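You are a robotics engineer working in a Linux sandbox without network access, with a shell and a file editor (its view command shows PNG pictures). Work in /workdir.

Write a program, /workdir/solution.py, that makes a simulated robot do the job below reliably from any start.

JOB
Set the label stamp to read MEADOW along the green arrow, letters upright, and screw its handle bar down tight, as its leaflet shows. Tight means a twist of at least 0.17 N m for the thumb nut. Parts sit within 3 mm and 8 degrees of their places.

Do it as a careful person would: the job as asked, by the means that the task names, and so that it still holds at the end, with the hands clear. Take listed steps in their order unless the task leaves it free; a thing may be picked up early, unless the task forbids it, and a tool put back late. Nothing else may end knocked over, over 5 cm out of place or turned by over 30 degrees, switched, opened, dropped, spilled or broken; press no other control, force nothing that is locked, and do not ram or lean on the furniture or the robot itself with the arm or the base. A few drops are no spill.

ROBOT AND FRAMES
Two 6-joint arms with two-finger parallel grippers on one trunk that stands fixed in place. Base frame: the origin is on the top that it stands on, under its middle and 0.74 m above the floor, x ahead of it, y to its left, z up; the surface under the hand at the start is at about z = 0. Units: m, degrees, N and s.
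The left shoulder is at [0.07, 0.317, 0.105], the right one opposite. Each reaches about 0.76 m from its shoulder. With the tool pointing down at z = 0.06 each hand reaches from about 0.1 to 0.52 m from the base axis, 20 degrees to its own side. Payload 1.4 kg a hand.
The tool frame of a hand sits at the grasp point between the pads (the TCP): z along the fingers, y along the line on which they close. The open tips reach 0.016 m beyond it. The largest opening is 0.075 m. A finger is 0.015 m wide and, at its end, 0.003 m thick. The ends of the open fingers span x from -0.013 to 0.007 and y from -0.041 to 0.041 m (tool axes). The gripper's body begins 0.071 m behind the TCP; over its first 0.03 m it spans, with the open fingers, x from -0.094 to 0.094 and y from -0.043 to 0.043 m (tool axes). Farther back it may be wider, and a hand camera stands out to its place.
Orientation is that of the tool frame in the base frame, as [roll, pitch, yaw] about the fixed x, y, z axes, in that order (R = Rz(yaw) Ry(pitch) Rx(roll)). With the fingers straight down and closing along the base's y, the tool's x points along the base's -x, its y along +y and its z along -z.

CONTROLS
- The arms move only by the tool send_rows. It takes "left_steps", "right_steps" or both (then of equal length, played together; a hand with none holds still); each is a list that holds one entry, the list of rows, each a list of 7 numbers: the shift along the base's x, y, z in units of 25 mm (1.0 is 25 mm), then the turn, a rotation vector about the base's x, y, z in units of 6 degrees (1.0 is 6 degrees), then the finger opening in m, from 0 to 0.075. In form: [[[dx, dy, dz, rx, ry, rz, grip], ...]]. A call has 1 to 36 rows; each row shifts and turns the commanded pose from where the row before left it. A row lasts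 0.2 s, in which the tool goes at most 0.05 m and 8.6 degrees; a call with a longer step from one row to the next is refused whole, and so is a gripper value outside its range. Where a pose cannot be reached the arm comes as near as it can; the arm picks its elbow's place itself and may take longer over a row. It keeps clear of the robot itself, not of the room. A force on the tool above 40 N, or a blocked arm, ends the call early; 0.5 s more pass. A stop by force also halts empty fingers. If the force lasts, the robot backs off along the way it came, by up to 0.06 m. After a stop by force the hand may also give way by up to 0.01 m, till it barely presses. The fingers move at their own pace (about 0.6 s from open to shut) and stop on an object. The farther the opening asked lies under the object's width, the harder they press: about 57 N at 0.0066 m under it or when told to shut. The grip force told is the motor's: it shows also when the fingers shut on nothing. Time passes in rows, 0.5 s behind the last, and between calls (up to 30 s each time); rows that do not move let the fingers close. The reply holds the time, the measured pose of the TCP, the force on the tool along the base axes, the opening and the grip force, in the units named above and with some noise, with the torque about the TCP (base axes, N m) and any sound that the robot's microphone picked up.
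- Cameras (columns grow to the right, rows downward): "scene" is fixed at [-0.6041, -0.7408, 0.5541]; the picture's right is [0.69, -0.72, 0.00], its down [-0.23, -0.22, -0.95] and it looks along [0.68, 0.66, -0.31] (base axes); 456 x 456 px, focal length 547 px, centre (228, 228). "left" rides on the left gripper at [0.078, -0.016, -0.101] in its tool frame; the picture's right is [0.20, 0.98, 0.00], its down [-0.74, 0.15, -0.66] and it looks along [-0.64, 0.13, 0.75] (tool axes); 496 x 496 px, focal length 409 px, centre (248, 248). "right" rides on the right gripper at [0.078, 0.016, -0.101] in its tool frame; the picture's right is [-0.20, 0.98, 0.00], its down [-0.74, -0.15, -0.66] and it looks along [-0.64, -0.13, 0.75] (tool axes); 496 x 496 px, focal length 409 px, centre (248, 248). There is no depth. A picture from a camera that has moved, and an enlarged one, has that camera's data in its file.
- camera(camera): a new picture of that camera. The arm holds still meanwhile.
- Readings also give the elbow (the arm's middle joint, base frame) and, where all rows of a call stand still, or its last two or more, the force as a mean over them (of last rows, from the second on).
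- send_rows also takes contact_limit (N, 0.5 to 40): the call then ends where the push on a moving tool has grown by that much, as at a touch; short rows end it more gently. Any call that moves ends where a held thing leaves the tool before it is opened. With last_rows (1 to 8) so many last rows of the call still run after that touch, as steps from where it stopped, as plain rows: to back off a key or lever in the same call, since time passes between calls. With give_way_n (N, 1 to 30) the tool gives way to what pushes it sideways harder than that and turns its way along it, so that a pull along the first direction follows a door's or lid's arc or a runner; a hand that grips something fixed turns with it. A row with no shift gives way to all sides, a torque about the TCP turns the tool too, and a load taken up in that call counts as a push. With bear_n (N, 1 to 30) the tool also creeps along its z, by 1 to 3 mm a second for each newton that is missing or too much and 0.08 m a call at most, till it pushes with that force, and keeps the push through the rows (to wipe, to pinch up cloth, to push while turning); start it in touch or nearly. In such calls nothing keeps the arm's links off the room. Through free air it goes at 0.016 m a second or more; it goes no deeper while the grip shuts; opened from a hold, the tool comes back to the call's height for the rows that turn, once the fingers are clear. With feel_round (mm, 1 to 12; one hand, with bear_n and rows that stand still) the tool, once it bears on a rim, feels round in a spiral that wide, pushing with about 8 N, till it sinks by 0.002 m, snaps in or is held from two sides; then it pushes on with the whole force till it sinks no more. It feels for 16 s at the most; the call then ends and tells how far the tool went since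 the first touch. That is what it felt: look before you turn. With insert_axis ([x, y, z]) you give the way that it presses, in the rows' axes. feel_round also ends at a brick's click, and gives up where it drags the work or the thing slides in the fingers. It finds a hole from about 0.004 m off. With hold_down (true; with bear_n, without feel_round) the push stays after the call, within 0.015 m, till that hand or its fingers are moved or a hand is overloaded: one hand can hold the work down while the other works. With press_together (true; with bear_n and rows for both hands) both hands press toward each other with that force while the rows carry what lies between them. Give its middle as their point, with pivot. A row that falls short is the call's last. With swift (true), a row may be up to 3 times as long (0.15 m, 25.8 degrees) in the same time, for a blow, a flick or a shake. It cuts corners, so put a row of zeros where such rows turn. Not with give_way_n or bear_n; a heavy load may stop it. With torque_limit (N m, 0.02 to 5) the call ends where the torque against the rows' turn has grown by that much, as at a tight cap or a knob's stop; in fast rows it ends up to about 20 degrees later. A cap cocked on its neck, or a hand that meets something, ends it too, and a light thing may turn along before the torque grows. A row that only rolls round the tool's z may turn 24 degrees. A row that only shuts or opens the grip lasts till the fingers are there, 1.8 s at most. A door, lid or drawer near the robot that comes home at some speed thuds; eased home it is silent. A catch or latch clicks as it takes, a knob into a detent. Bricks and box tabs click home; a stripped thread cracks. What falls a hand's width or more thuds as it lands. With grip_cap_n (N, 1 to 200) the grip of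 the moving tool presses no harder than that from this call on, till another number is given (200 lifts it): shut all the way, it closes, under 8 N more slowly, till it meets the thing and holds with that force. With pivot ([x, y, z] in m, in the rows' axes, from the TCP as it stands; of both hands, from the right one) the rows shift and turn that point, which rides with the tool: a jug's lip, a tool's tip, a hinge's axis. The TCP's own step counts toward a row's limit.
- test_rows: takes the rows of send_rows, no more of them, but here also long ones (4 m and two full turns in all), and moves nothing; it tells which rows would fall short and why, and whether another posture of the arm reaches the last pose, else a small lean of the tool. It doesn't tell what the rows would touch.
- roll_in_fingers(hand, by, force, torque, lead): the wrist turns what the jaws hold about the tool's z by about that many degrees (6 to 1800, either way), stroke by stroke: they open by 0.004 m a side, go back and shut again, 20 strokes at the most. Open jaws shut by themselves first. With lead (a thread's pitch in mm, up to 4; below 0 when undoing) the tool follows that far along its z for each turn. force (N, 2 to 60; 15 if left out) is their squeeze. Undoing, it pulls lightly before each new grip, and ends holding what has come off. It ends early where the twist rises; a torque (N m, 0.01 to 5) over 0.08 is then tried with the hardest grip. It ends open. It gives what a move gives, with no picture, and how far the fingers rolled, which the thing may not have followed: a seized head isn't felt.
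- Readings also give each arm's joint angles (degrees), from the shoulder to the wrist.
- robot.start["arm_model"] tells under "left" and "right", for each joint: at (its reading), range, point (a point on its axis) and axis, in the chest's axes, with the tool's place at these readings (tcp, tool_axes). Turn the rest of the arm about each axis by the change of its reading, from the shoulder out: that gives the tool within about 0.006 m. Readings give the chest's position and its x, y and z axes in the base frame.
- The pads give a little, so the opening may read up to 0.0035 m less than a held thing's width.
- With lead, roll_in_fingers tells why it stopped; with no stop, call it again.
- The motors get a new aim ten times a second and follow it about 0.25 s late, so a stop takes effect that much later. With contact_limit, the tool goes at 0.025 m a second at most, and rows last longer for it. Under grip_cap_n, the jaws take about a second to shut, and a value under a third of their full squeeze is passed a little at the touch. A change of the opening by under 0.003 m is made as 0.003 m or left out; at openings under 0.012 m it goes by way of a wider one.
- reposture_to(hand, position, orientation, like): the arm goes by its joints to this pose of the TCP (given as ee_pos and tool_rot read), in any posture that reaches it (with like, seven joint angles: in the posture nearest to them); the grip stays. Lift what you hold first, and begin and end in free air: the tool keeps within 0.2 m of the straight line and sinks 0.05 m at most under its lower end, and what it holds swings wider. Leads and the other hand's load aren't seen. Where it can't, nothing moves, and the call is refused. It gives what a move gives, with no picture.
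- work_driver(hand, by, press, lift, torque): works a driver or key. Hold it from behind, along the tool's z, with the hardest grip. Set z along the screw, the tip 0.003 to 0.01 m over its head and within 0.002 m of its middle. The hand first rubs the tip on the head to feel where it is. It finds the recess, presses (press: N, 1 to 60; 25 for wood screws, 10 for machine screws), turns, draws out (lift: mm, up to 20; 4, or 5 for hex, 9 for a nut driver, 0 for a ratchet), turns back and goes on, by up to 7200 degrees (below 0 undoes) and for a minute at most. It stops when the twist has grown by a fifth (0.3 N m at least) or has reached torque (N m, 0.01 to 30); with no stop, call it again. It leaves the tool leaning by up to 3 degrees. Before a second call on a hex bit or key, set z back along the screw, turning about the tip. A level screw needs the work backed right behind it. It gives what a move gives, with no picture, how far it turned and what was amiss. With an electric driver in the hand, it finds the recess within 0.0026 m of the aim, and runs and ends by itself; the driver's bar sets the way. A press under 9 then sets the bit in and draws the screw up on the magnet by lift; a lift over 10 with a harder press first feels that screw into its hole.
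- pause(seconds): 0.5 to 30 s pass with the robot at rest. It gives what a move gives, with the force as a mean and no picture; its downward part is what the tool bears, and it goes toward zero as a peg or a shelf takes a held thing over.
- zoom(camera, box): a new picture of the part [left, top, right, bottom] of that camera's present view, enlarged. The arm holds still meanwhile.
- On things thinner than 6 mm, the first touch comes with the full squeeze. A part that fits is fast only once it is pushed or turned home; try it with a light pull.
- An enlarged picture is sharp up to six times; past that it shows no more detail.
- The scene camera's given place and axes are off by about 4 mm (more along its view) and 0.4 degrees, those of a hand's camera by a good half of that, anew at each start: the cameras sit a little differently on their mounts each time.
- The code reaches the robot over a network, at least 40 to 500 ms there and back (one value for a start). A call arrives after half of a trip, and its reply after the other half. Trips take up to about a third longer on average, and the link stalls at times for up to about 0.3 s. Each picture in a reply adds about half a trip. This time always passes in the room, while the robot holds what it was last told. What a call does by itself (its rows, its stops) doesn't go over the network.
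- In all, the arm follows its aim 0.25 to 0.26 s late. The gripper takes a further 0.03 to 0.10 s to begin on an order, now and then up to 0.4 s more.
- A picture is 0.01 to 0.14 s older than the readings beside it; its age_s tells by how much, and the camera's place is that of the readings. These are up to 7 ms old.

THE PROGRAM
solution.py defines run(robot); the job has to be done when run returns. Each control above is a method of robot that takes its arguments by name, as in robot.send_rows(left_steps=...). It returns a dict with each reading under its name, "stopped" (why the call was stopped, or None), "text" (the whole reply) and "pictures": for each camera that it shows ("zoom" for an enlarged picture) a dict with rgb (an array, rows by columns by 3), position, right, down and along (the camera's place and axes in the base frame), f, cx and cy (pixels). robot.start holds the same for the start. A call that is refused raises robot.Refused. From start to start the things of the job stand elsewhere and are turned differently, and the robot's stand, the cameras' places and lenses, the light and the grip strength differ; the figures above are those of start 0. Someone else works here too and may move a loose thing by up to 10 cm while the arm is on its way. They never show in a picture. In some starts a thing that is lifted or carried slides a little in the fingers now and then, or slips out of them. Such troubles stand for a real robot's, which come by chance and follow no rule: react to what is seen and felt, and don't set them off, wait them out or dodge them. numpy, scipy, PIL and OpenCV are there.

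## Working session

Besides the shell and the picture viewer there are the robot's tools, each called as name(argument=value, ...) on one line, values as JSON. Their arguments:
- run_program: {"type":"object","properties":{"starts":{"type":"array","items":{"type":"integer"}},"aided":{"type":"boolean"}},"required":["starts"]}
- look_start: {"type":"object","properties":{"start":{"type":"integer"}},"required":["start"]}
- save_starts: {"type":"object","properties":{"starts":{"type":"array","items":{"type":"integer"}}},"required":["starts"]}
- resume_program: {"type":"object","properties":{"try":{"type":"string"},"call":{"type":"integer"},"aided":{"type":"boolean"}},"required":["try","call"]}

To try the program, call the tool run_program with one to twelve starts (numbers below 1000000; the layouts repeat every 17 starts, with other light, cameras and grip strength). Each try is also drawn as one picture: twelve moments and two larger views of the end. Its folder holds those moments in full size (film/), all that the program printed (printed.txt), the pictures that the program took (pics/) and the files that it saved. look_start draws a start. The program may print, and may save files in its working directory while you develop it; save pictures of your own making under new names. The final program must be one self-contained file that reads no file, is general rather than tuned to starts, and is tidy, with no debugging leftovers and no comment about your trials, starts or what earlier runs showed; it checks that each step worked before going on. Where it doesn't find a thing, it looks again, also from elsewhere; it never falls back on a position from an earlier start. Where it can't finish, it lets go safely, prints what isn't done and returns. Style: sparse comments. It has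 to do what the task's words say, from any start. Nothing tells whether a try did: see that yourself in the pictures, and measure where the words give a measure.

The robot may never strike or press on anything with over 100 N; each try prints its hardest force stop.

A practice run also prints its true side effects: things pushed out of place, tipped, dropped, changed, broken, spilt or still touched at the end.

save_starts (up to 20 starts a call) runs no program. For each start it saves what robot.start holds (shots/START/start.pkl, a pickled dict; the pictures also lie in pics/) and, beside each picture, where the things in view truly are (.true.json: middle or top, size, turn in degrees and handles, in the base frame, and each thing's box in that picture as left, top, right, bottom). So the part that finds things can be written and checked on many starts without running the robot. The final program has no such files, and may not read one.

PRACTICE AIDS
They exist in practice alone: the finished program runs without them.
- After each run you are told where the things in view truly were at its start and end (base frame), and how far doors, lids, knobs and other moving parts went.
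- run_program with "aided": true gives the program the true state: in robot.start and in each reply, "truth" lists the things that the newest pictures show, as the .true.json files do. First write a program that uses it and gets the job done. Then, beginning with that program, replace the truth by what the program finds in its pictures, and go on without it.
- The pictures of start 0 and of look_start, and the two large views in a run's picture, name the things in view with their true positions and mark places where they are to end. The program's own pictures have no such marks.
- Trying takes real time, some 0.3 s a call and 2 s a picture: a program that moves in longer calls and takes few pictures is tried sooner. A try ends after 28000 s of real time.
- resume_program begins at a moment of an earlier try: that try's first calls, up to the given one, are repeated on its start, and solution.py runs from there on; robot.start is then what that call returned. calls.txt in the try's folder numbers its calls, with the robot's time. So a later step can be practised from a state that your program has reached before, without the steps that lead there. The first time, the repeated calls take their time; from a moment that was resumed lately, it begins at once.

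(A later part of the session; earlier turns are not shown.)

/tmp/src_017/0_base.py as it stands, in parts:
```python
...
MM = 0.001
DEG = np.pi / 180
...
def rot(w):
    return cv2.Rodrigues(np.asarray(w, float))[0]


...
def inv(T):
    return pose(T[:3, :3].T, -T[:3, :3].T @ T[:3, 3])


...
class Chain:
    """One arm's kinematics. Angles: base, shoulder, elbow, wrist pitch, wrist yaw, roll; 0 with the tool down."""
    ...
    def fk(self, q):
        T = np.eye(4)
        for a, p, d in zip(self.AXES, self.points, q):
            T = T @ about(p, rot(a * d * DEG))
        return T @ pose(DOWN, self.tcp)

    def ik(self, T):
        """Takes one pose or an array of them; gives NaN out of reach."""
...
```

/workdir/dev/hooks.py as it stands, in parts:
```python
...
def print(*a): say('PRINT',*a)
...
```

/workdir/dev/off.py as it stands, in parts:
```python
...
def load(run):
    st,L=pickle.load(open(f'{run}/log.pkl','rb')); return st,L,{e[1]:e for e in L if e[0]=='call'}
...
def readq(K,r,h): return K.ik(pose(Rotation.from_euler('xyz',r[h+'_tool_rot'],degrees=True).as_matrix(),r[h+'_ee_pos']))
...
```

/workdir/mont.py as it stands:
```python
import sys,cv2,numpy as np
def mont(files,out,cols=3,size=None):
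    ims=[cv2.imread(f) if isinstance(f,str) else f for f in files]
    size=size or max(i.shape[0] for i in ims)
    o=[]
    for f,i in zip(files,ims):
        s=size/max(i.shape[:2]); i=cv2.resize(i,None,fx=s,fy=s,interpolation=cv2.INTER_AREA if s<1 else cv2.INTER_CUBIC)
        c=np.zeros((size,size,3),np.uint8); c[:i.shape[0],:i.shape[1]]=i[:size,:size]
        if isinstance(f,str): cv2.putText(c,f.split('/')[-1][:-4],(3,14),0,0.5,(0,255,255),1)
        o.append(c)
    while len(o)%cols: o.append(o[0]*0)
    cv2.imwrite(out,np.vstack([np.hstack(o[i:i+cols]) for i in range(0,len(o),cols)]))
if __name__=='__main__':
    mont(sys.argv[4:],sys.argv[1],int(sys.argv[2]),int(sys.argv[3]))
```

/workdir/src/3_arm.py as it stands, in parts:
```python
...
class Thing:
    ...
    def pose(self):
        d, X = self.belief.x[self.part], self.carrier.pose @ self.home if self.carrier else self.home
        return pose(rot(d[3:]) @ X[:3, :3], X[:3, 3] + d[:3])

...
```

View /tmp/m.png

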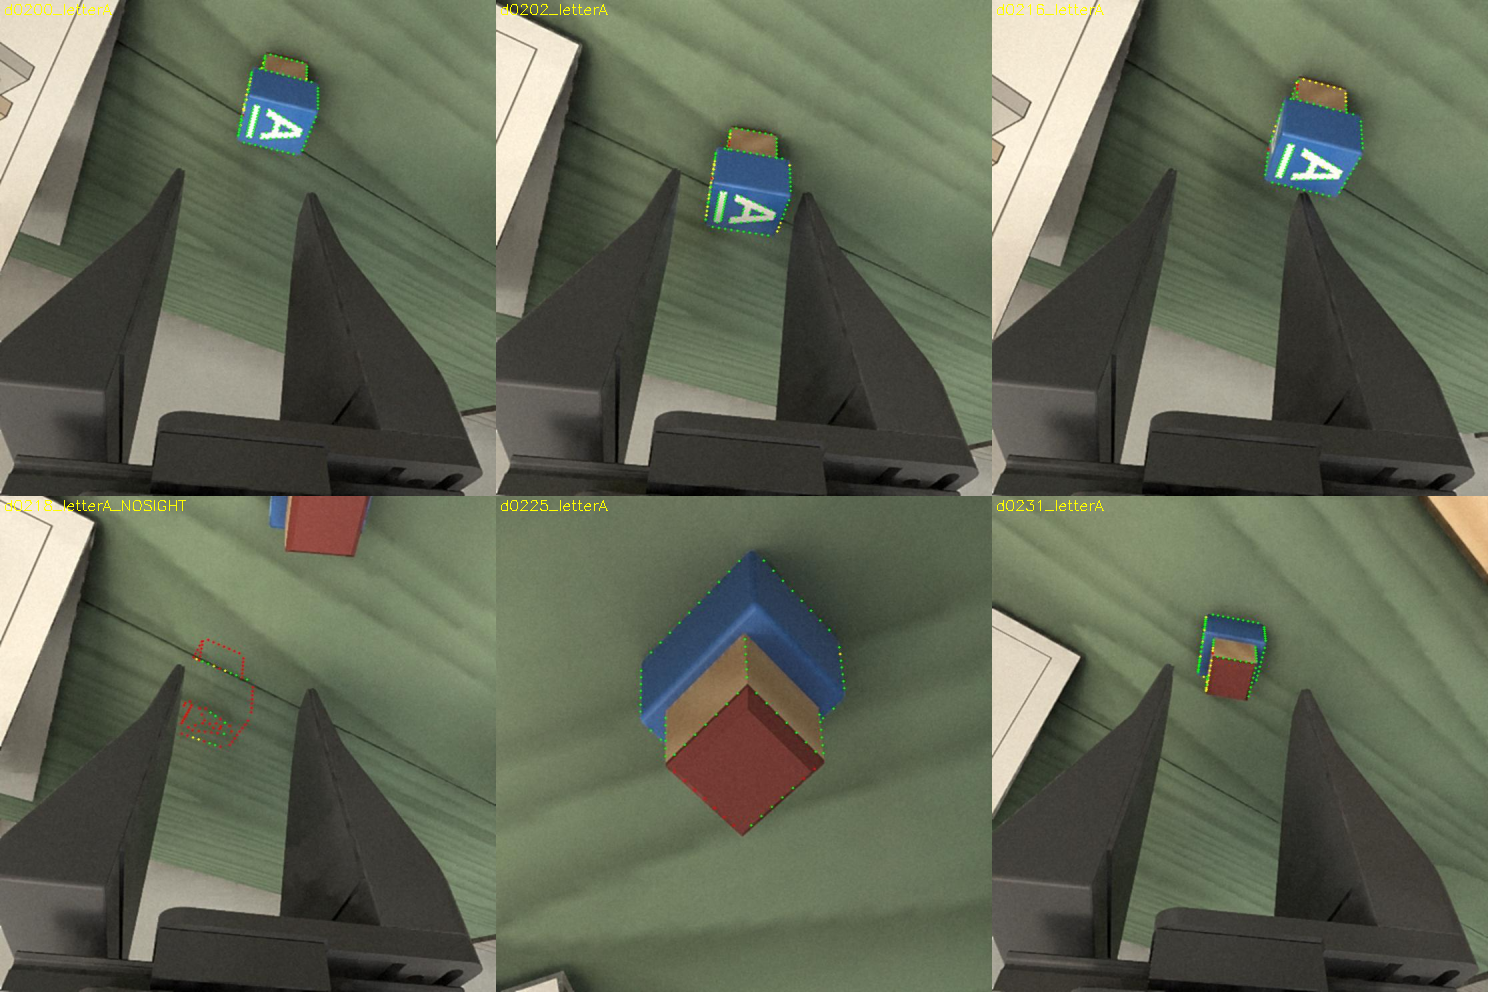

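```bash
cd /workdir; cat > dev/stray.py <<'E'
exec(open('/workdir/dev/off.py').read())
rows=[]
for run in sorted(sum((glob.glob('runs/'+a) for a in sys.argv[1:]),[])):
    try: st,L,C=load(run)
    except Exception: continue
    if 'arm_model' not in st: continue
    for h in ('left','right'):
        T=None;K=Chain(st,h)
        for n,e in C.items():
            if e[2]=='reposture_to' and e[3]['hand']==h:
                T=pose(Rotation.from_euler('xyz',e[3]['orientation'],degrees=True).as_matrix(),e[3]['position'])
            if e[2]=='send_rows' and h+'_steps' in e[3] and T is not None:
                Q=[]
                for r in e[3][h+'_steps'][0]:
                    T=pose(rot(np.array(r[3:6])*6*DEG)@T[:3,:3],T[:3,3]+np.array(r[:3])*.025); Q.append(K.ik(T))
                r=e[4]
                if not isinstance(r,dict) or r['stopped']: T=None; continue
                q=readq(K,r,h); Q=np.array(Q)
                rows.append((run[5:],h,n,len(Q),np.nanmin(Q[:,2]),Q[-1],q-Q[-1],(np.array(r[h+'_ee_pos'])-T[:3,3])/MM,r[h+'_contact_force']))
m=np.array([r[4] for r in rows]); d=np.array([np.abs(r[6][1:4]).max() for r in rows])
for lo in range(-64,-30,2):
    k=(m>=lo)&(m<lo+2); print(lo,k.sum(),np.round(np.percentile(d[k],[50,90,100]),1) if k.any() else '')
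for r in rows:
    if (np.abs(r[6][3])>2.2 and r[3]<36) or r[4]<-53: print(r[0],r[1],r[2],r[3],round(r[4],1),r[5].round(1),r[6].round(1),r[7].round(0),r[8])
E
python3 dev/stray.py '017_*' '020_*' '021_*' | head -120
```

```text
-64 0 
-62 10 [0.6 4.6 5.5]
-60 25 [0.7 1.5 8.1]
-58 11 [0.7 1.6 2. ]
-56 7 [0.7 0.8 0.8]
-54 28 [0.7 1.3 2. ]
-52 24 [0.7 1.1 1.7]
-50 33 [0.8 1.2 2.1]
-48 92 [0.5 1.3 4.3]
-46 64 [0.5 1.2 4. ]
-44 35 [0.6 1.5 2.1]
-42 80 [0.8 1.8 2.3]
-40 115 [0.9 1.8 2.2]
-38 116 [0.7 1.6 2.1]
-36 82 [0.9 1.7 2.1]
-34 106 [0.6 1.7 2.2]
-32 111 [0.8 1.8 2. ]
017_start17 left 77 16 16.1 [-24.9  12.4  21.5 -35.4   1.1 -66.6] [-0.2 -1.3 -1.9  2.4 -0.6  0.1] [ 1. -3. 14.] [0.2, -2.1, 10.6]
017_start17 left 80 2 21.5 [-24.9  12.4  21.5 -35.4   1.1 -66.6] [-0.2 -1.4 -2.   2.6 -0.7 -0. ] [ 0. -4. 15.] [0.1, -0.6, -0.7]
017_start17 left 132 17 18.7 [-16.4  10.3  24.4 -35.2  -2.7 103.9] [-0.4 -1.2 -1.9  2.6  0.5  0.9] [ 2. -1. 14.] [0.1, 2.5, 9.7]
017_start17 left 203 16 3.1 [-38.2  22.4   8.3 -32.   -0.  -53.1] [-0.1 -0.9 -2.3  2.6  0.  -0.2] [ 2. -2. 15.] [1.5, -3.0, 8.9]
017_start17 left 206 2 8.3 [-38.2  22.4   8.3 -32.   -0.  -53.1] [-0.1 -1.  -2.3  2.8  0.  -0.3] [ 1. -1. 16.] [-0.1, -0.1, -0.3]
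017_start17 left 213 10 -60.0 [ 14.8  51.9 -50.6 -19.4  12.6  36.7] [-0.1 -0.3  2.5 -0.9 -0.4  0.3] [-3. -3. -9.] [-2.4, -1.5, -1.4]
017_start17 left 224 36 -58.9 [-30.6  -4.   24.8 -23.1 -21.9 -90.5] [ 0.1 -0.8 -0.5  1.4  0.9  0.8] [-2.  5.  5.] [-0.1, 0.6, -0.5]
017_start21 left 103 15 -25.1 [-51.2  39.8 -19.5 -29.7  -4.6 -40.4] [ 0.3 -1.  -2.1  2.3 -0.   0.8] [ 2.  1. 17.] [2.9, -2.5, 9.4]
017_start21 left 113 13 -59.6 [-35.1  55.7 -58.2 -11.4 -13.6 -49.4] [ 0.2 -0.2 -1.9  0.4  0.6 -0.3] [ 6.  1. 10.] [-3.6, 3.1, -0.9]
017_start21 left 118 30 -57.8 [ 50. -25.  25.  -5.  -0.   0.] [-0.3 -0.2 -0.5  0.3  0.2  0.3] [ 0. -0.  3.] [0.7, -1.1, 0.9]
017_start21 right 168 15 -10.4 [ 44.7  31.5  -5.2 -27.1   1.1  45. ] [-0.3 -1.2 -2.   2.3  0.   1. ] [ 3. -0. 16.] [1.3, 0.9, 7.0]
017_start21 right 171 2 -5.2 [ 44.7  31.5  -5.2 -27.1   1.1  45. ] [-0.4 -1.2 -2.2  2.5 -0.   1. ] [ 4. -1. 17.] [-0.1, 0.6, -0.3]
017_start21 right 199 15 -3.8 [ 41.8  27.1   1.4 -30.2   1.2  47.8] [ 0.  -1.  -2.2  2.4 -0.   0.6] [ 2.  2. 16.] [0.8, 1.5, 9.7]
017_start21 right 202 2 1.4 [ 41.8  27.1   1.4 -30.2   1.2  47.8] [ 0.1 -1.1 -2.3  2.6 -0.   0.7] [ 2.  2. 16.] [-0.2, -0.2, -0.1]
017_start21 right 265 2 5.0 [ 39.4  24.7   5.  -30.8   1.9  50.3] [-0.  -1.4 -1.9  2.4 -0.7  0.7] [ 3. -1. 17.] [0.3, 0.0, -0.3]
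017_start21 right 317 17 15.5 [  20.9   12.7   21.2  -33.4    1.5 -109.3] [ 0.1 -1.5 -1.7  2.4 -0.8 -0.8] [ 2. -1. 14.] [0.2, -1.0, 9.6]
017_start21 right 320 2 21.2 [  20.9   12.7   21.2  -33.4    1.5 -109.3] [-0.1 -1.6 -1.8  2.6 -0.8 -0.8] [ 3. -2. 15.] [0.4, 0.3, 0.3]
017_start21 right 384 14 11.6 [ 31.3   8.3  16.6 -27.6  -0.3  88.7] [-0.1  0.4 -1.8  2.3  0.8  0.6] [-1.  1.  5.] [1.9, 1.5, 4.6]
017_start21 right 387 2 16.6 [ 31.3   8.3  16.6 -27.6  -0.3  88.7] [-0.2  0.5 -1.9  2.5  0.9  0.7] [-2.  1.  5.] [-0.2, 0.3, -0.4]
017_start21 right 695 2 -12.0 [ 50.8  28.7 -12.  -18.2   0.3 104.1] [ 1.8 -0.1  1.7 -2.3  5.  -0.2] [-20.  19. -10.] [-2.2, 5.5, -0.6]
017_start25 left 169 4 -1.5 [-52.   23.1  -1.5 -25.7  -0.8 -37. ] [ 0.  -1.1 -1.2  2.4  2.3 -0.1] [ 3.  8. 13.] [1.6, -0.6, 8.5]
017_start25 left 178 4 -0.1 [-51.8  22.   -0.1 -27.   -1.7 -37.4] [-0.  -1.1 -1.1  2.3  2.5 -0.2] [ 3.  7. 13.] [-0.1, -0.8, 9.1]
017_start25 left 237 14 -9.2 [-54.2  30.3  -3.8 -27.8  -1.  -35.3] [ 0.2 -1.2 -2.1  2.2  0.1 -0.6] [ 3. -1. 17.] [0.7, -1.7, 9.2]
017_start25 left 240 2 -3.8 [-54.2  30.3  -3.8 -27.8  -1.  -35.3] [ 0.3 -1.2 -2.3  2.5  0.1 -0.7] [ 4. -0. 17.] [-0.2, -0.9, 0.9]
017_start25 left 254 24 -23.7 [-22.5   8.4  37.2  -7.5   4.2  -5.4] [ -3.  -24.   -1.1   3.3   2.7   5.1] [ 0. -1. 41.] [-1.3, -1.5, 0.8]
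017_start25 left 268 9 38.8 [-22.5  14.2  41.6 -17.2   4.2  -5.3] [-0.1 -5.  -3.4  8.8 -0.   0. ] [-1.  0. 35.] [-0.6, -0.7, 1.1]
017_start29 left 94 21 -59.3 [-53.3  53.7 -58.2  -6.7  -8.4 -34. ] [-0.1 -0.5 -0.5  0.   0.1 -0.1] [ 1. -1.  6.] [-0.1, 0.5, -0.6]
017_start29 left 97 10 -57.2 [-53.5  52.5 -51.6 -11.5  -8.4 -33.8] [ 0.1  0.2  0.3 -0.3 -0.1  0.2] [ 0.  0. -3.] [2.8, -2.9, 1.8]
017_start29 left 110 10 -54.3 [-53.7  52.1 -53.2 -10.1  -8.3 -33.5] [ 0.1 -0.7  0.2  0.1 -0.1 -0.2] [0. 1. 5.] [-0.9, 1.6, -0.8]
017_start29 left 114 32 -59.2 [ 50. -25.  25.  -5.   0.   0.] [-0.  -0.2 -0.1  0.1  0.1  0. ] [-0. -0.  1.] [-0.7, -0.7, 0.1]
017_start29 left 187 32 -58.1 [-53.3  44.4 -38.1 -33.7 -19.9 -31. ] [ 0.   0.2  0.2  0.3 -0.1 -0.1] [-1.  2. -4.] [1.0, -1.2, 0.6]
017_start29 left 213 36 -58.8 [-80.5  18.7  15.8 -22.5  45.6 109.7] [-0.1 -0.8 -1.   1.1 -0.2 -0.3] [-1. -2.  8.] [-0.1, -0.8, 1.1]
017_start29 right 168 16 11.2 [  23.6   16.6   17.1  -29.7   -1.  -112.7] [ 0.1 -0.8 -2.7  3.1  0.1 -0.6] [ 3.  2. 16.] [0.4, -1.5, 10.1]
017_start29 right 258 17 15.1 [  15.6   13.2   21.2  -30.8   -0.4 -105.1] [ 0.4 -1.1 -2.2  2.7 -0.4 -0.6] [ 2.  2. 14.] [-0.2, -1.7, 10.7]
017_start29 right 294 18 15.4 [  13.5   10.4   22.   -30.5   -2.7 -103.4] [-0.4  0.5 -1.9  2.4  0.7  0.5] [-0. -0.  5.] [1.0, -1.0, 5.7]
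017_start29 right 297 2 22.0 [  13.5   10.4   22.   -30.5   -2.7 -103.4] [-0.4  0.5 -1.8  2.4  0.8  0.5] [-0. -0.  6.] [-0.1, 0.2, -0.9]
017_start29 right 325 2 4.3 [ 27.3  14.3   4.3 -26.4  -4.5 -26.2] [ 0.1  0.7 -2.1  2.3 -0.5 -0.8] [ 0. -0.  5.] [-0.5, 0.3, 0.1]
017_start5 left 120 16 13.7 [-42.7  13.9  19.3 -38.7  -5.6 -46.5] [ 0.2 -1.1 -2.2  2.6 -0.7  1. ] [ 0. -2. 15.] [1.0, -0.6, 11.1]
017_start5 left 123 2 19.3 [-42.7  13.9  19.3 -38.7  -5.6 -46.5] [ 0.3 -1.1 -2.3  2.8 -0.8  1. ] [ 0. -2. 15.] [-0.5, -0.3, 0.5]
017_start5 right 68 29 -59.8 [ 53.4  55.1 -57.3 -14.8 -13.6 -54.3] [ 0.   0.3 -0.4  0.4  0.3 -0. ] [-1.  0. -1.] [1.4, 1.1, 0.9]
017_start5 right 70 11 -59.2 [ 53.7  54.9 -48.2 -22.9 -13.6 -54.4] [ 0.1  1.   0.2 -0.1 -0.  -0.1] [ -1.  -1. -10.] [1.0, 1.2, -0.5]
017_start5 right 75 10 -60.6 [ 53.7  57.2 -59.5 -14.2 -13.9 -54.8] [-0.1 -0.3  0.1  0.4 -0.  -0. ] [-0. -2.  2.] [1.7, 0.7, -0.1]
017_start5 right 79 26 -60.1 [ 58.7  35.7 -25.7 -31.9  14.   25.9] [-0.   1.  -0.2  0.4 -0.1 -0.1] [ 0. -1. -7.] [1.5, 2.8, -0.3]
020_start37 left 298 20 -57.7 [-52.   51.2 -52.9  -7.1  -9.  -35.9] [-0.1 -0.6  0.6 -0.3  0.   0.1] [-1. -0.  2.] [-2.3, 2.6, -1.7]
020_start37 left 324 33 -56.7 [ 16.6   7.6  17.  -40.6   9.6  37.5] [-0.  -0.   0.1 -0.  -0.1 -0.1] [-0. -0. -0.] [0.2, -0.5, -0.8]
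020_start37 left 334 36 -58.3 [-51.   43.7 -38.8 -21.6 -15.8 -35.3] [ 0.1  0.4  0.6 -0.2 -0.  -0.1] [-0.  2. -6.] [2.4, -1.6, -0.3]
020_start37 left 354 13 -55.5 [-60.  20. -28.  -5.   0.  -0.] [ 0.2  0.1 -0.2  0.3 -0.2 -0.2] [0. 1. 0.] [0.8, 0.1, 0.0]
020_start37 left 643 11 -6.8 [ -45.8   25.2   -3.3  -20.4   -3.8 -103.7] [ 0.1 -1.4 -2.1  2.4 -0.6  0.1] [-0. -1. 18.] [0.1, -1.4, 10.2]
020_start41 left 73 24 -57.9 [-10.1  49.4 -47.3 -12.1   9.5  55. ] [-0.1  0.4  0.6 -0.2  0.1  0. ] [-2. -0. -6.] [1.2, 0.5, -0.7]
020_start41 left 85 24 -58.5 [-53.7  -9.2  34.2 -35.3   9.3  49.8] [-0.1  0.5  0.1 -0.  -0.3  0.3] [-1. -0. -2.] [0.9, 0.1, -1.7]
020_start41 left 135 11 -53.2 [-39.3  54.5 -47.7  -9.1  10.6 100.2] [-0.   0.6 -0.   0.2 -0.1 -0.1] [-2.  0. -5.] [-0.8, -0.2, 0.6]
020_start41 left 144 8 -53.6 [-39.2  53.5 -51.9  -5.   10.5 100.4] [ 0.   0.7  1.  -2.   0.1 -0. ] [  4.  -3. -10.] [2.1, -2.1, 0.5]
020_start41 left 149 36 -57.7 [-53.9  42.6 -38.5 -18.   -6.2 -39.2] [ 0.3  2.  -0.8  1.   0.7  0.6] [  2.   5. -12.] [3.1, -4.3, 0.9]
020_start41 left 177 16 -54.0 [-64.   37.6 -27.3 -19.6  -8.  -64.7] [ 0.1  0.7 -0.3  0.3 -0.1 -0.1] [ 0.  1. -4.] [0.0, -2.1, -0.1]
020_start41 left 190 17 -60.4 [-55.3  53.9 -57.8  -8.2  -4.9 -36.2] [ 0.  -0.2  0.3 -0.1 -0.1 -0.1] [-0.  1.  0.] [1.2, -2.2, 0.9]
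020_start41 left 193 10 -56.1 [-55.   51.8 -50.  -13.9  -4.9 -36.4] [-0.  -0.2  1.6 -0.9 -0.   0.1] [-1.  1. -6.] [-0.4, -0.4, 0.7]
020_start41 left 215 25 -58.5 [ -6.4  -3.8  28.2 -47.5   7.   14.6] [-0.2  0.3 -0.1  0.2  0.3  0.1] [-1. -0. -1.] [0.9, 0.5, 0.3]
020_start41 left 225 29 -58.7 [-54.4  43.4 -38.5 -26.  -10.4 -35.8] [-0.1  0.4  0.4 -0.  -0.2 -0.1] [-2.  0. -6.] [1.1, 0.6, -0.8]
020_start41 left 251 34 -53.6 [ 50. -25.  25.  -5.   0.   0.] [-0.6 -0.5 -0.3  0.1  0.2  0.5] [ 1. -1.  2.] [0.0, -0.2, -0.1]
020_start41 right 319 17 15.3 [  21.2   13.3   21.2  -33.1   -0.6 -111.6] [-0.  -1.2 -2.1  2.5 -0.2 -0.3] [ 3.  0. 15.] [0.6, -2.1, 9.9]
020_start41 right 322 2 21.2 [  21.2   13.3   21.2  -33.1   -0.6 -111.6] [-0.  -1.3 -2.2  2.7 -0.1 -0.5] [ 3.  1. 16.] [0.6, -0.2, -0.4]
020_start43 left 307 31 -53.4 [-51.4  46.6 -43.7 -11.   -7.5 -37.5] [ 0.1  0.9  0.2  0.2  0.  -0.4] [ 0.  2. -7.] [0.7, -1.9, 0.0]
020_start43 left 344 36 -59.3 [-53.4  50.7 -52.8  -8.7  -8.1 -37. ] [ 0.2  1.5 -0.4  0.6  0.9  0.7] [  2.   4. -10.] [3.6, -3.9, 0.6]
020_start43 left 345 2 -53.7 [-52.9  52.1 -53.7  -7.7  -7.1 -36.3] [-0.   0.   0.8 -0.6  0.1 -0. ] [ 0.  0. -4.] [-2.4, 3.9, -2.9]
020_start43 left 385 32 -58.4 [ 50. -25.  25.  -5.   0.   0.] [ 0.1 -0.5 -0.   0.  -0.  -0. ] [-0. -0.  1.] [-0.2, -1.2, 0.3]
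020_start43 right 413 16 18.2 [  22.9   12.7   23.8  -40.8   12.  -110. ] [ 0.  -1.3 -1.9  2.4 -0.3 -0.6] [ 3.  0. 14.] [0.9, -0.9, 7.9]
020_start43 right 473 18 13.5 [  24.4   11.4   20.2  -34.3    2.3 -111.2] [ 0.3  0.6 -1.8  2.4 -0.9 -0.5] [-0. -1.  3.] [1.5, 1.3, 4.3]
020_start43 right 519 13 5.9 [ 12.3   4.4  26.3 -45.   45.3  74.6] [-0.1 -0.2 -1.1  3.5  0.3 -0.6] [-8. -1.  5.] [0.7, -3.3, 5.3]
020_start43 right 579 17 16.5 [  21.4   11.8   22.5  -34.9    0.4 -109.5] [ 0.1 -1.4 -1.9  2.6  0.7  0. ] [ 0.  3. 16.] [0.6, -1.3, 10.8]
020_start43 right 619 20 -10.3 [ 35.2  17.4  -0.5 -28.2  -3.8 -31.1] [-0.3  0.9 -1.9  2.2 -0.  -0.6] [ 0. -2.  3.] [3.1, 1.1, 4.2]
020_start43 right 645 14 11.4 [ 14.9   7.9  16.3 -27.1   2.7 -86.8] [ 0.3  0.8 -1.9  2.3 -0.9 -0.8] [ 0. -1.  3.] [1.8, 0.4, 4.8]
020_start44 right 267 17 8.5 [ 36.5  14.9  14.6 -45.9  14.9  51.6] [ 0.6  0.5 -1.6  2.2 -1.  -0.5] [-2. -0.  3.] [1.7, 1.2, 4.7]
020_start44 right 410 14 6.1 [ 40.6  12.   11.  -26.4  -2.9  93.6] [-0.3  0.9 -2.   2.4  0.6  0.5] [-0. -0.  3.] [1.4, 0.9, 3.9]
020_start49 left 204 31 -54.1 [-52.   44.  -39.7 -14.9  -6.8 -38.9] [-0.   0.5 -0.1  0.1 -0.1 -0.1] [-0.  0. -4.] [0.6, -2.0, 0.2]
020_start49 left 244 35 -59.5 [-53.8  51.6 -53.8  -8.5  -6.5 -37.1] [-0.   0.4  0.8 -0.4  0.1  0.1] [-0.  1. -7.] [0.3, -1.2, 0.1]
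020_start49 left 264 20 -59.6 [-15.5  40.8 -30.7 -31.1  -6.8 -18. ] [0.1 0.5 0.1 0.1 0.  0. ] [-1.  1. -5.] [-0.3, 0.1, -0.7]
020_start49 left 276 24 -60.0 [-52.7  44.1 -39.5 -23.1 -13.2 -36.5] [-0.1 -0.   0.   0.1  0.3  0.1] [-0.  0. -0.] [-0.2, -0.2, 0.3]
020_start49 left 300 19 -56.0 [-40.9  46.1 -40.3  -7.7  -1.  -98.1] [-0.  -0.8  0.4 -0.3 -0.3  0.1] [-1. -1.  5.] [0.9, -1.8, 0.3]
020_start50 left 113 2 6.9 [-38.7  23.6   6.9 -31.6   1.2 -50.1] [-0.6 -1.4 -1.9  2.2  0.1 -0.7] [ 1. -4. 16.] [-0.1, 0.4, -0.1]
020_start50 left 141 15 -5.3 [-42.5  27.8   0.4 -27.9   2.9 -46.9] [ 0.2 -0.8 -2.4  2.4 -0.6 -0.6] [ 2. -2. 15.] [-0.6, -2.3, 6.7]
020_start50 left 144 2 0.4 [-42.5  27.8   0.4 -27.9   2.9 -46.9] [ 0.3 -0.9 -2.5  2.6 -0.7 -0.6] [ 2. -2. 15.] [0.2, 0.3, -0.5]
020_start50 left 275 15 -1.7 [-42.2  24.5   3.7 -41.2 -13.1 -45. ] [-0.3 -1.3 -2.   2.2  0.8 -0.5] [ 2. -2. 17.] [0.7, -0.5, 9.5]
020_start50 left 278 2 3.7 [-42.2  24.5   3.7 -41.2 -13.1 -45. ] [-0.4 -1.4 -2.   2.2  0.8 -0.4] [ 2. -2. 18.] [0.1, -1.0, -0.1]
021_start52 left 238 11 -55.9 [  7.5  54.1 -54.6  -5.4   5.4  44.7] [-0.  -0.7  0.4 -0.1  0.1  0.1] [-1.  0.  4.] [-2.6, -0.7, -1.1]
021_start52 left 246 9 -53.5 [  7.8  54.1 -52.1  -7.2   5.3  44.5] [ 0.  -0.9  0.6 -0.3  0.   0.1] [-0.  0.  4.] [-4.6, 0.2, -1.6]
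021_start52 left 251 36 -56.4 [-39.3   3.6  21.4 -23.8 -11.3 -79.9] [ 0.2 -0.6 -0.7  1.5  0.6 -0. ] [-0.  4.  6.] [0.1, 0.5, 0.5]
021_start52 left 557 13 6.1 [-18.8  13.1  11.  -23.5  -2.7  92. ] [-0.3  0.5 -2.1  2.7  0.4  0.6] [-1. -0.  6.] [1.6, -1.1, 6.0]
021_start52 left 560 2 11.0 [-18.8  13.1  11.  -23.5  -2.7  92. ] [-0.4  0.5 -2.1  2.8  0.4  0.6] [-2. -1.  6.] [0.4, 0.1, 0.0]
021_start53 left 268 19 -57.6 [-52.8  49.8 -50.3  -9.3  -7.5 -37.9] [-0.1 -0.5  1.3 -0.7 -0.  -0.1] [-1.  0. -2.] [-3.1, 3.6, -1.9]
021_start53 left 289 32 -57.8 [ 50. -25.  25.  -5.   0.  -0.] [ 0.1 -0.7  0.2 -0.2 -0.  -0.3] [-1. -0.  1.] [0.4, -0.9, 0.7]
021_start53 right 145 29 -60.2 [ 41.7  55.6 -58.8  -9.7 -17.6 -69.1] [ 0.1 -0.3  0.4 -0.5  0.3 -0.4] [-0.  3.  1.] [-2.4, -1.9, -0.7]
021_start53 right 147 10 -60.2 [ 42.   57.3 -52.7 -15.  -17.5 -69.3] [-0.   0.1  0.5 -0.2 -0.1  0.3] [-1. -1. -3.] [-2.8, -2.8, -1.8]
021_start53 right 151 8 -58.7 [ 42.2  56.  -56.7 -11.5 -18.  -69.4] [-0.1  1.   1.  -0.4  0.1  0.1] [ -2.  -2. -14.] [4.0, 3.1, 1.1]
021_start53 right 156 31 -60.4 [ 43.7  21.6  -3.5 -36.7  16.5  44.8] [-0.1  0.1  0.1  0.2 -0.   0.3] [-0. -2. -2.] [0.6, 1.4, 0.0]
021_start53 right 208 23 -58.6 [ 52.5  50.4 -46.5 -32.  -16.7 -33.8] [-0.   0.2  0.8 -0.2  0.7 -0.2] [-2. -0. -6.] [1.8, 2.8, 1.1]
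021_start53 right 220 25 -59.6 [ 34.4  10.6  11.9 -44.2  26.8  52.2] [ 0.  -0.   0.3  0.  -0.2 -0.1] [-1. -1. -2.] [0.0, 0.7, 0.6]
021_start53 right 242 16 15.7 [ 34.9  14.3  20.3 -55.3  25.7  52.2] [-0.3 -1.5 -1.9  2.5  1.  -0.1] [ 1.  2. 17.] [-1.0, -2.0, 8.5]
021_start57 right 200 14 18.8 [  27.8   13.    23.   -42.6    8.5 -114.2] [-0.4 -1.1 -1.8  2.4  0.8  0.9] [ 2.  1. 15.] [0.4, -2.8, 7.8]
021_start57 right 308 18 9.0 [ 34.   14.7  15.2 -35.8   2.3  59.9] [-0.   0.6 -1.7  2.3 -0.5 -0.1] [ 0. -2.  4.] [2.0, 1.9, 5.4]
021_start57 right 341 17 20.1 [  16.7    8.7   25.9  -36.7    0.7 -103.4] [-0.1 -1.  -2.2  3.   0.2  0.8] [ 0.  0. 14.] [0.2, -1.2, 9.7]
021_start62 left 135 16 -53.3 [-37.4  17.6   0.7 -25.6  -6.3 -51.5] [-0.1 -0.1 -0.   0.3  0.3  0.1] [-1.  1.  1.] [0.8, 0.1, -0.4]
021_start62 left 147 16 3.8 [-37.9  20.6   9.5 -36.4  -5.3 -50.4] [ 0.2 -1.  -2.3  2.6 -0.6 -0.5] [ 2. -2. 15.] [0.9, -0.3, 10.1]
021_start62 left 258 14 -15.5 [-45.8  34.5 -10.  -23.9   1.1 -43.4] [ 0.2 -1.2 -2.   2.3  0.1  0.7] [ 1.  0. 16.] [1.6, -2.8, 9.4]Exception ignored on flushing sys.stdout:
BrokenPipeError: [Errno 32] Broken pipe
```

```bash
cd /workdir; cat > /tmp/a.py <<'E'
exec(open('/workdir/dev/off.py').read())
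st,L,C=load('runs/021_start64')
K=Chain(st,'left')
for n in (199,200,201,202,215,216,217,218,219):
    r=C[n][4]; 
    print(n,C[n][2],r.get('t'),r.get('left_ee_pos'),r.get('left_joint angles'),r.get('left_contact_force'),[ (p['position'],p.get('age_s')) for p in r.get('pictures',{}).values()])
print(C[215][4]['text']); print(C[216][4]['text'])
E
python3 /tmp/a.py; python3 dev/stray.py '021_start64' '021_start62'| awk '$5<-53' | cut -c1-150
```

```text
199 send_rows 302.4 [0.5455, 0.1012, 0.0885] [20.8, 54.6, 0.0, 32.9, 73.7, 95.2, 41.2] [0.8, 0.9, 0.4] []
200 camera None None None None [(array([0.45, 0.06, 0.16]), 0.029)]
201 send_rows 305.6 [0.5354, 0.1031, 0.0494] [21.0, 55.3, 0.0, 40.0, 70.4, 95.3, 41.0] [-3.7, 2.6, -1.1] []
202 camera None None None None [(array([0.44, 0.06, 0.13]), 0.046)]
215 send_rows 322.5 [0.5614, 0.0925, 0.0672] [21.0, 57.9, 0.0, 32.0, 69.6, 95.3, 41.5] [-13.2, 5.3, -7.5] []
216 camera None None None None [(array([0.46, 0.05, 0.14]), 0.026)]
217 send_rows 325.8 [0.544, 0.1018, 0.0553] [20.8, 57.8, 0.0, 34.0, 72.7, 95.1, 40.9] [-2.8, 0.9, -0.1] []
218 camera None None None None [(array([0.45, 0.06, 0.13]), 0.02)]
219 pause 327.7 [0.5441, 0.1017, 0.0554] [20.8, 57.8, 0.0, 34.0, 72.7, 95.2, 40.9] [-1.5, 0.6, -0.6] []
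t: 322.5
left_ee_pos: [0.5614, 0.0925, 0.0672]
left_tool_rot: [-169.9, 18.7, -157.0]
left_contact_force: [-13.2, 5.3, -7.5]
left_wrist_torque: [-0.17, -0.39, 0.0]
left_grip_width: 0.0403
left_grasp_force: 0.0
left_joint angles: [21.0, 57.9, 0.0, 32.0, 69.6, 95.3, 41.5]
left_elbow: [0.2869, 0.2119, 0.2452]
right_ee_pos: [0.144, -0.3992, 0.1613]
right_tool_rot: [179.9, 5.1, 130.1]
right_contact_force: [0.0, -1.2, 1.1]
right_wrist_torque: [0.01, 0.01, -0.01]
right_grip_width: 0.0751
right_grasp_force: 0.1
right_joint angles: [-50.0, -25.2, 0.0, 115.1, 85.0, 89.8, -0.1]
right_elbow: [0.0011, -0.2291, 0.344]
left joints allow a turn about the tool's z of: [10.0, -70.0]
chest position: [-0.0, 0.0002, 0.1051]
chest axes: [[1.0, 0.0, 0.0], [0.0, 1.0, 0.0], [0.0, 0.0, 1.0]]
taken
-64 0 
-58 0 
021_start62 left 135 16 -53.3 [-37.4  17.6   0.7 -25.6  -6.3 -51.5] [-0.1 -0.1 -0.   0.3  0.3  0.1] [-1.  1.  1.] [0.8, 0.1, -0.4]
021_start62 left 560 36 -53.6 [ -45.4   49.8  -50.3   -6.5    1.9 -112.7] [ 0.1 -1.2 -0.6  0.8  0.7  0.9] [ 0.  4. 13.] [-1.2, 0.1, 1.9]
021_start62 left 561 6 -53.7 [ -44.9   55.6  -52.4   -4.9    2.2 -112.1] [-0.1 -0.3  0.  -0.2  0.  -0. ] [ 0. -1.  2.] [-1.9, 1.3, -0.9]
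021_start62 left 563 10 -54.0 [ -44.8   57.2  -46.5  -10.4    2.1 -112.5] [-0.1 -0.3 -0.1  0.8 -0.5 -0.1] [-3.  0.  2.] [-3.2, 3.8, -1.3]
021_start62 left 568 8 -54.2 [ -44.2   56.5  -52.9   -5.1    0.3 -112.5] [-0.   0.5 -0.4  0.6 -0.1  0. ] [-2.  1. -3.] [2.2, -3.0, 0.1]
021_start62 left 573 36 -53.4 [-24.7  15.7  -6.9 -11.1   4.2  71.5] [-0.4  1.7 -1.1  1.1 -0.5 -1.7] [-2. -3. -4.] [3.0, -1.5, 1.8]
021_start62 right 359 24 -53.9 [ 52.5  41.5 -47.   -9.1 -12.9 -46.2] [-0.1  1.   0.4  0.2  0.  -0. ] [ -0.  -1. -10.] [-0.3, 0.1, -1.8]
021_start64 left 171 26 -55.5 [-53.   40.1 -34.1 -21.5  -7.9 -36.1] [-0.4  0.8  0.   0.3 -0.  -0. ] [-3. -1. -7.] [0.2, -0.8, 0.3]
021_start64 left 199 27 -60.4 [-20.8  55.4 -59.  -10.7   5.2  41.1] [ 0.1 -0.6  1.6 -5.5 -0.   0.2] [18. -6.  1.] [0.8, 0.9, 0.4]
021_start64 left 201 11 -60.4 [-21.1  55.4 -50.5 -19.    5.3  41.1] [ 0.1 -0.   0.4 -0.6  0.  -0.2] [ 1.  0. -2.] [-3.7, 2.6, -1.1]
021_start64 left 215 11 -59.8 [-21.1  55.  -58.4 -12.4   5.3  41.5] [-0.   2.9  0.6 -8.1  0.1 -0. ] [ 29. -11. -22.] [-13.2, 5.3, -7.5]
021_start64 left 217 11 -59.9 [-20.9  57.1 -54.2 -17.2   5.2  40.9] [ 0.1  0.7 -1.5 -0.3 -0.   0.1] [ 6. -1.  2.] [-2.8, 0.9, -0.1]
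021_start64 left 223 16 -60.3 [-30.  35. -45.  -5.   0.  -0.] [-0.   0.3  0.2 -4.5  0.2  0.2] [16. -9. -1.] [1.3, -0.4, -0.1]
021_start64 left 243 20 -53.7 [  0.5   9.6  20.1 -35.2  -2.6  27.1] [-0.2  0.2 -0.6  0.7  0.1  0. ] [-0. -1.  1.] [1.0, -0.1, 0.7]
021_start64 left 314 31 -59.1 [-54.8  45.7 -44.1 -17.5  -7.5 -33.9] [-0.   0.2  0.8 -0.4 -0.2  0.2] [-2.  0. -6.] [0.6, -2.4, -0.3]
021_start64 left 341 24 -59.4 [-53.8  46.9 -40.6 -36.6  17.2  36.2] [ 0.   0.2  1.3 -0.7 -0.1 -0.3] [-1.  1. -8.] [-1.9, 2.6, -1.4]
021_start64 left 354 24 -59.6 [-51.4  31.7 -18.8 -44.1 -20.6 -33.3] [-0.2  0.7 -0.3  0.2  0.1  0.2] [-1. -1. -5.] [1.1, -1.6, -0.3]
```

```bash
cd /workdir; cat > /tmp/a.py <<'E'
exec(open('/workdir/dev/off.py').read())
st,L,C=load('runs/021_start64')
K=Chain(st,'left')
def cam(p): return pose(np.array([p['right'],p['down'],p['along']]).T,p['position'])
m=inv(K.fk(readq(K,st,'left')))@cam(st['pictures']['left'])
for n in range(197,232):
    r=C[n][4]
    if 'left_ee_pos' in r: print(n,C[n][2],readq(K,r,'left').round(1),r['left_contact_force'],r['left_wrist_torque'])
    for p in r.get('pictures',{}).values(): print(n,'  pic',K.ik(cam(p)@inv(m)).round(1))
E
python3 /tmp/a.py; ls runs/021_start64/film
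```

```text
197 reposture_to [-53.3  38.8 -30.6 -24.9  -7.8 -36. ] [0.8, 0.7, -0.5] [0.0, 0.0, 0.01]
199 send_rows [-20.8  54.8 -57.4 -16.2   5.2  41.3] [0.8, 0.9, 0.4] [-0.04, -0.17, -0.01]
200   pic [-20.8  54.1 -56.1 -16.9   5.3  41.2]
201 send_rows [-21.   55.4 -50.1 -19.6   5.3  41. ] [-3.7, 2.6, -1.1] [-0.04, -0.04, -0.01]
202   pic [-21.1  55.1 -49.7 -19.8   5.4  41. ]
203 send_rows [-21.1  55.1 -51.2 -18.4   5.4  41.3] [-4.1, 1.7, -0.6] [0.02, -0.02, 0.01]
204 send_rows [-21.1  55.8 -49.8 -19.2   5.3  41.6] [4.3, -1.5, -0.5] [0.0, 0.03, 0.05]
205 send_rows [-21.   55.  -48.4 -20.3   5.2  41.6] [-2.1, 0.5, -0.6] [-0.01, -0.03, -0.01]
206 send_rows [-21.   55.5 -51.2 -18.8   5.3  41.4] [1.2, 0.0, 0.9] [-0.01, 0.0, 0.01]
207 send_rows [-21.   55.2 -48.8 -20.    5.   41.5] [0.6, -0.1, -0.7] [-0.03, 0.0, 0.01]
208 send_rows [-21.1  54.4 -47.4 -20.5   5.2  41.5] [0.1, -0.1, -0.1] [0.0, 0.02, 0.02]
209 send_rows [-21.1  54.2 -49.1 -20.    5.4  41.5] [-2.8, 1.6, -1.5] [0.01, -0.03, 0.02]
210 pause [-21.1  54.1 -48.9 -20.1   5.4  41.5] [-3.0, 1.8, -1.2] [-0.02, -0.01, -0.02]
213 reposture_to [-21.1  54.4 -49.2 -19.7   5.4  41.5] [1.1, 0.5, 0.0] [0.03, -0.02, 0.01]
215 send_rows [-21.1  57.8 -57.9 -20.5   5.4  41.4] [-13.2, 5.3, -7.5] [-0.17, -0.39, 0.0]
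216   pic [-21.1  57.5 -57.1 -20.9   5.4  41.5]
217 send_rows [-20.8  57.7 -55.7 -17.5   5.2  40.9] [-2.8, 0.9, -0.1] [-0.04, -0.07, 0.0]
218   pic [-20.8  57.5 -55.3 -17.7   5.3  40.9]
219 pause [-20.8  57.8 -55.9 -17.4   5.2  40.9] [-1.5, 0.6, -0.6] [-0.04, -0.04, 0.03]
220   pic [-20.8  57.6 -55.5 -17.6   5.3  40.9]
221 reposture_to [-20.8  58.2 -55.7 -17.2   5.2  40.9] [0.1, -1.0, 0.2] [-0.01, 0.06, 0.02]
223 send_rows [-30.   35.3 -44.8  -9.5   0.2   0.2] [1.3, -0.4, -0.1] [-0.1, -0.16, 0.03]
224   pic [-30.   35.3 -44.8  -9.6   0.1   0.2]
225   pic [-30.   35.3 -44.7  -9.6   0.1   0.2]
228 reposture_to [-29.9  35.3 -44.6 -10.    0.3   0.2] [-0.1, 0.4, -0.3] [0.0, -0.03, 0.0]
230 send_rows [-22.3  48.5 -41.6 -12.7  -1.4  50.9] [0.5, -1.3, 0.1] [-0.02, -0.01, -0.02]
231   pic [-22.3  48.3 -41.1 -13.1  -1.4  51. ]
00_0s.png
01_45s.png
02_107s.png
03_165s.png
04_233s.png
05_364s.png
06_508s.png
07_789s.png
08_931s.png
09_1089s.png
10_1351s.png
11_1545s.png
```

View /workdir/runs/021_start64/film.png

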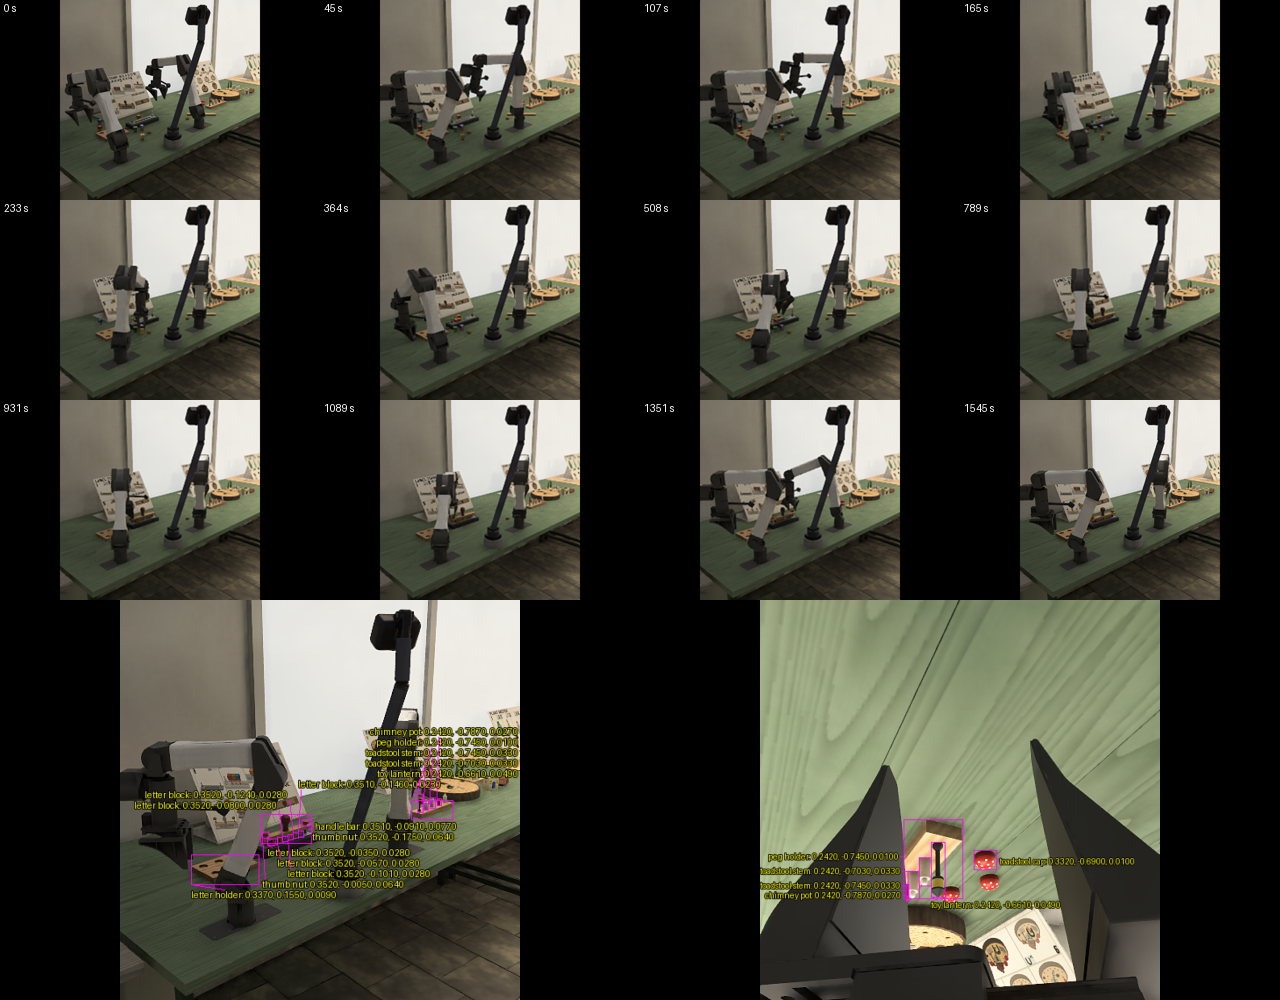

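```bash
cd /workdir; sed -i 's/if (np.abs(r\[6\]\[3\])>2.2 and r\[3\]<36) or r\[4\]<-53:/if r[6][3]<-1.6 or r[6][3]>3.3:/' dev/stray.py; python3 dev/stray.py '016_*' '017_*' '020_*' '021_*' | tail -n +18 | cut -c1-170; grep -c . runs/021_start64/trace.txt; grep lookout runs/021_start64/trace.txt
```

```text
017_start21 right 665 2 -12.5 [ 51.   28.8 -12.5 -17.5   1.1 103.7] [ 0.4 -0.1  1.6 -1.8  0.  -0.5] [-2.  2. -6.] [0.7, 2.5, -1.2]
017_start21 right 667 7 -13.6 [  39.4   28.5  -11.3  -18.4    1.  -104.8] [ 0.4 -0.5  1.9 -1.9 -0.6 -0.5] [-1.  1. -5.] [0.2, 0.9, 0.8]
017_start21 right 668 2 -11.3 [  39.4   28.5  -11.3  -18.4    1.  -104.8] [ 0.4 -0.6  1.9 -1.9 -0.5 -0.5] [-1.  1. -5.] [1.6, 1.0, 0.6]
017_start21 right 677 4 -13.9 [ 51.   28.9 -12.5 -17.6   0.9 103.7] [ 0.4 -0.7  2.2 -1.7  0.1 -0.2] [-4.  0. -5.] [0.3, -1.0, -0.7]
017_start21 right 680 2 -12.5 [ 50.9  28.9 -12.5 -17.6   1.  103.7] [ 0.4 -0.6  1.9 -2.   0.2 -0.1] [-3.  3. -4.] [1.3, 1.4, 0.0]
017_start21 right 681 36 -38.3 [ 39.   29.3 -13.6 -18.1  -0.1 -95.4] [ 0.5  0.1  1.7 -1.6  0.   1.3] [-4.  1. -8.] [2.6, 1.6, 2.0]
017_start21 right 683 2 -11.3 [  39.4   28.6  -11.3  -18.5    1.  -104.7] [ 0.2 -0.6  1.6 -1.6 -0.5 -0.1] [-0. -0. -3.] [0.2, 1.2, 1.1]
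017_start21 right 695 2 -12.0 [ 50.8  28.7 -12.  -18.2   0.3 104.1] [ 1.8 -0.1  1.7 -2.3  5.  -0.2] [-20.  19. -10.] [-2.2, 5.5, -0.6]
017_start21 right 712 4 -14.1 [ 50.7  29.1 -12.8 -17.6   1.  103.9] [ 0.5 -1.   2.7 -1.7  0.  -0.3] [-6. -1. -5.] [-1.4, -1.2, 0.6]
017_start21 right 713 2 -12.8 [ 50.7  29.1 -12.8 -17.6   1.  103.9] [ 0.5 -0.8  2.3 -2.2  0.2 -0.2] [-4.  2. -5.] [0.8, 0.2, -0.5]
017_start21 right 715 6 -13.0 [  39.2   28.8  -11.5  -18.4    1.1 -104.8] [ 0.2 -1.   2.1 -1.9  0.1  0.4] [-2.  0. -3.] [0.4, 0.8, 0.7]
017_start21 right 716 2 -11.5 [  39.2   28.8  -11.5  -18.4    1.1 -104.8] [ 0.3 -1.   2.1 -1.9 -0.   0.3] [-3.  0. -3.] [0.8, 0.0, -0.3]
017_start21 right 721 4 -13.9 [ 50.8  29.  -12.6 -17.6   1.3 104. ] [ 0.5 -0.6  2.5 -1.7  0.1 -0.4] [-5. -1. -7.] [-0.1, 0.0, -1.4]
017_start21 right 722 4 -13.9 [ 50.8  29.  -12.6 -17.6   1.3 104. ] [ 0.4 -0.6  2.5 -1.6  0.1 -0.4] [-5. -1. -7.] [-0.5, -0.8, -0.5]
017_start21 right 723 4 -13.9 [ 50.8  29.  -12.6 -17.6   1.3 104. ] [ 0.3 -0.6  2.5 -1.6  0.1 -0.4] [-5. -1. -7.] [-1.1, -1.0, -0.2]
017_start21 right 724 4 -13.9 [ 50.8  29.  -12.6 -17.6   1.3 104. ] [ 0.3 -0.6  2.5 -1.6  0.1 -0.3] [-4. -2. -7.] [-1.1, -0.1, -0.7]
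017_start21 right 728 2 -12.6 [ 50.9  29.  -12.6 -17.6   1.2 103.9] [ 0.4 -0.6  2.3 -2.2  0.2 -0.4] [-3.  2. -6.] [0.6, 0.0, -0.6]
017_start25 left 268 9 38.8 [-22.5  14.2  41.6 -17.2   4.2  -5.3] [-0.1 -5.  -3.4  8.8 -0.   0. ] [-1.  0. 35.] [-0.6, -0.7, 1.1]
020_start41 left 144 8 -53.6 [-39.2  53.5 -51.9  -5.   10.5 100.4] [ 0.   0.7  1.  -2.   0.1 -0. ] [  4.  -3. -10.] [2.1, -2.1, 0.5]
020_start43 right 519 13 5.9 [ 12.3   4.4  26.3 -45.   45.3  74.6] [-0.1 -0.2 -1.1  3.5  0.3 -0.6] [-8. -1.  5.] [0.7, -3.3, 5.3]
021_start64 left 199 27 -60.4 [-20.8  55.4 -59.  -10.7   5.2  41.1] [ 0.1 -0.6  1.6 -5.5 -0.   0.2] [18. -6.  1.] [0.8, 0.9, 0.4]
021_start64 left 215 11 -59.8 [-21.1  55.  -58.4 -12.4   5.3  41.5] [-0.   2.9  0.6 -8.1  0.1 -0. ] [ 29. -11. -22.] [-13.2, 5.3, -7.5]
021_start64 left 223 16 -60.3 [-30.  35. -45.  -5.   0.  -0.] [-0.   0.3  0.2 -4.5  0.2  0.2] [16. -9. -1.] [1.3, -0.4, -0.1]
021_start64 left 668 10 -45.5 [-48.3  44.6 -44.3  -5.5  -2.1  -4.5] [ 0.1 -0.6 -0.1 -4.   0.1  0. ] [ 12. -12.   4.] [-1.2, 0.6, 0.1]
021_start64 left 875 9 -46.6 [-47.7  44.2 -45.5  -5.3  -1.6   5.1] [ 0.1 -0.2  0.1 -4.3  0.1  0.1] [ 13. -13.   1.] [1.1, -1.8, 0.0]
523
[9 16s] lookout right [15. -1. -2. -5.  0.  0.]
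[14 25s] lookout right [30. -0. -2. -5. -0.  0.]
[20 37s] lookout right [ 60.   1.  -2.  -5. -10.  55.]
[28 47s] lookout right [ 60.  20. -28.  -5. -10.  55.]
[33 57s] lookout right [ 60.  20. -28.  -5.  -8. 105.]
[37 65s] lookout right [ 60.  34. -44.  -5. -10.  55.]
[41 72s] lookout right [ 45.  19. -27.  -6. -10.  55.]
[45 80s] lookout right [ 45. -13.  10.  -5.  -8. 105.]
[49 89s] lookout right [-30. -11.  10.  -5.  -9. 105.]
[53 95s] lookout right [-45. -25.  25.  -5.  -8. 104.]
[58 104s] lookout right [ 45.   1.  -2.  -5. -10.  55.]
[62 109s] lookout right [ 30. -13.   9.  -5. -10.  55.]
[66 115s] lookout right [ 45. -11.  10.  -5. -10.  55.]
[73 132s] lookout left [-45.   0.  -2.  -6.   0.   1.]
[77 138s] lookout left [-60.  20. -28.  -6.  -0.   0.]
[81 144s] lookout left [-60.  20. -27.  -6.  10. -54.]
[223 333s] lookout left [-30.  35. -45.  -9.   0.   0.]
[456 657s] lookout right [ 45.  -0.  -3.  -5. -10.  55.]
```

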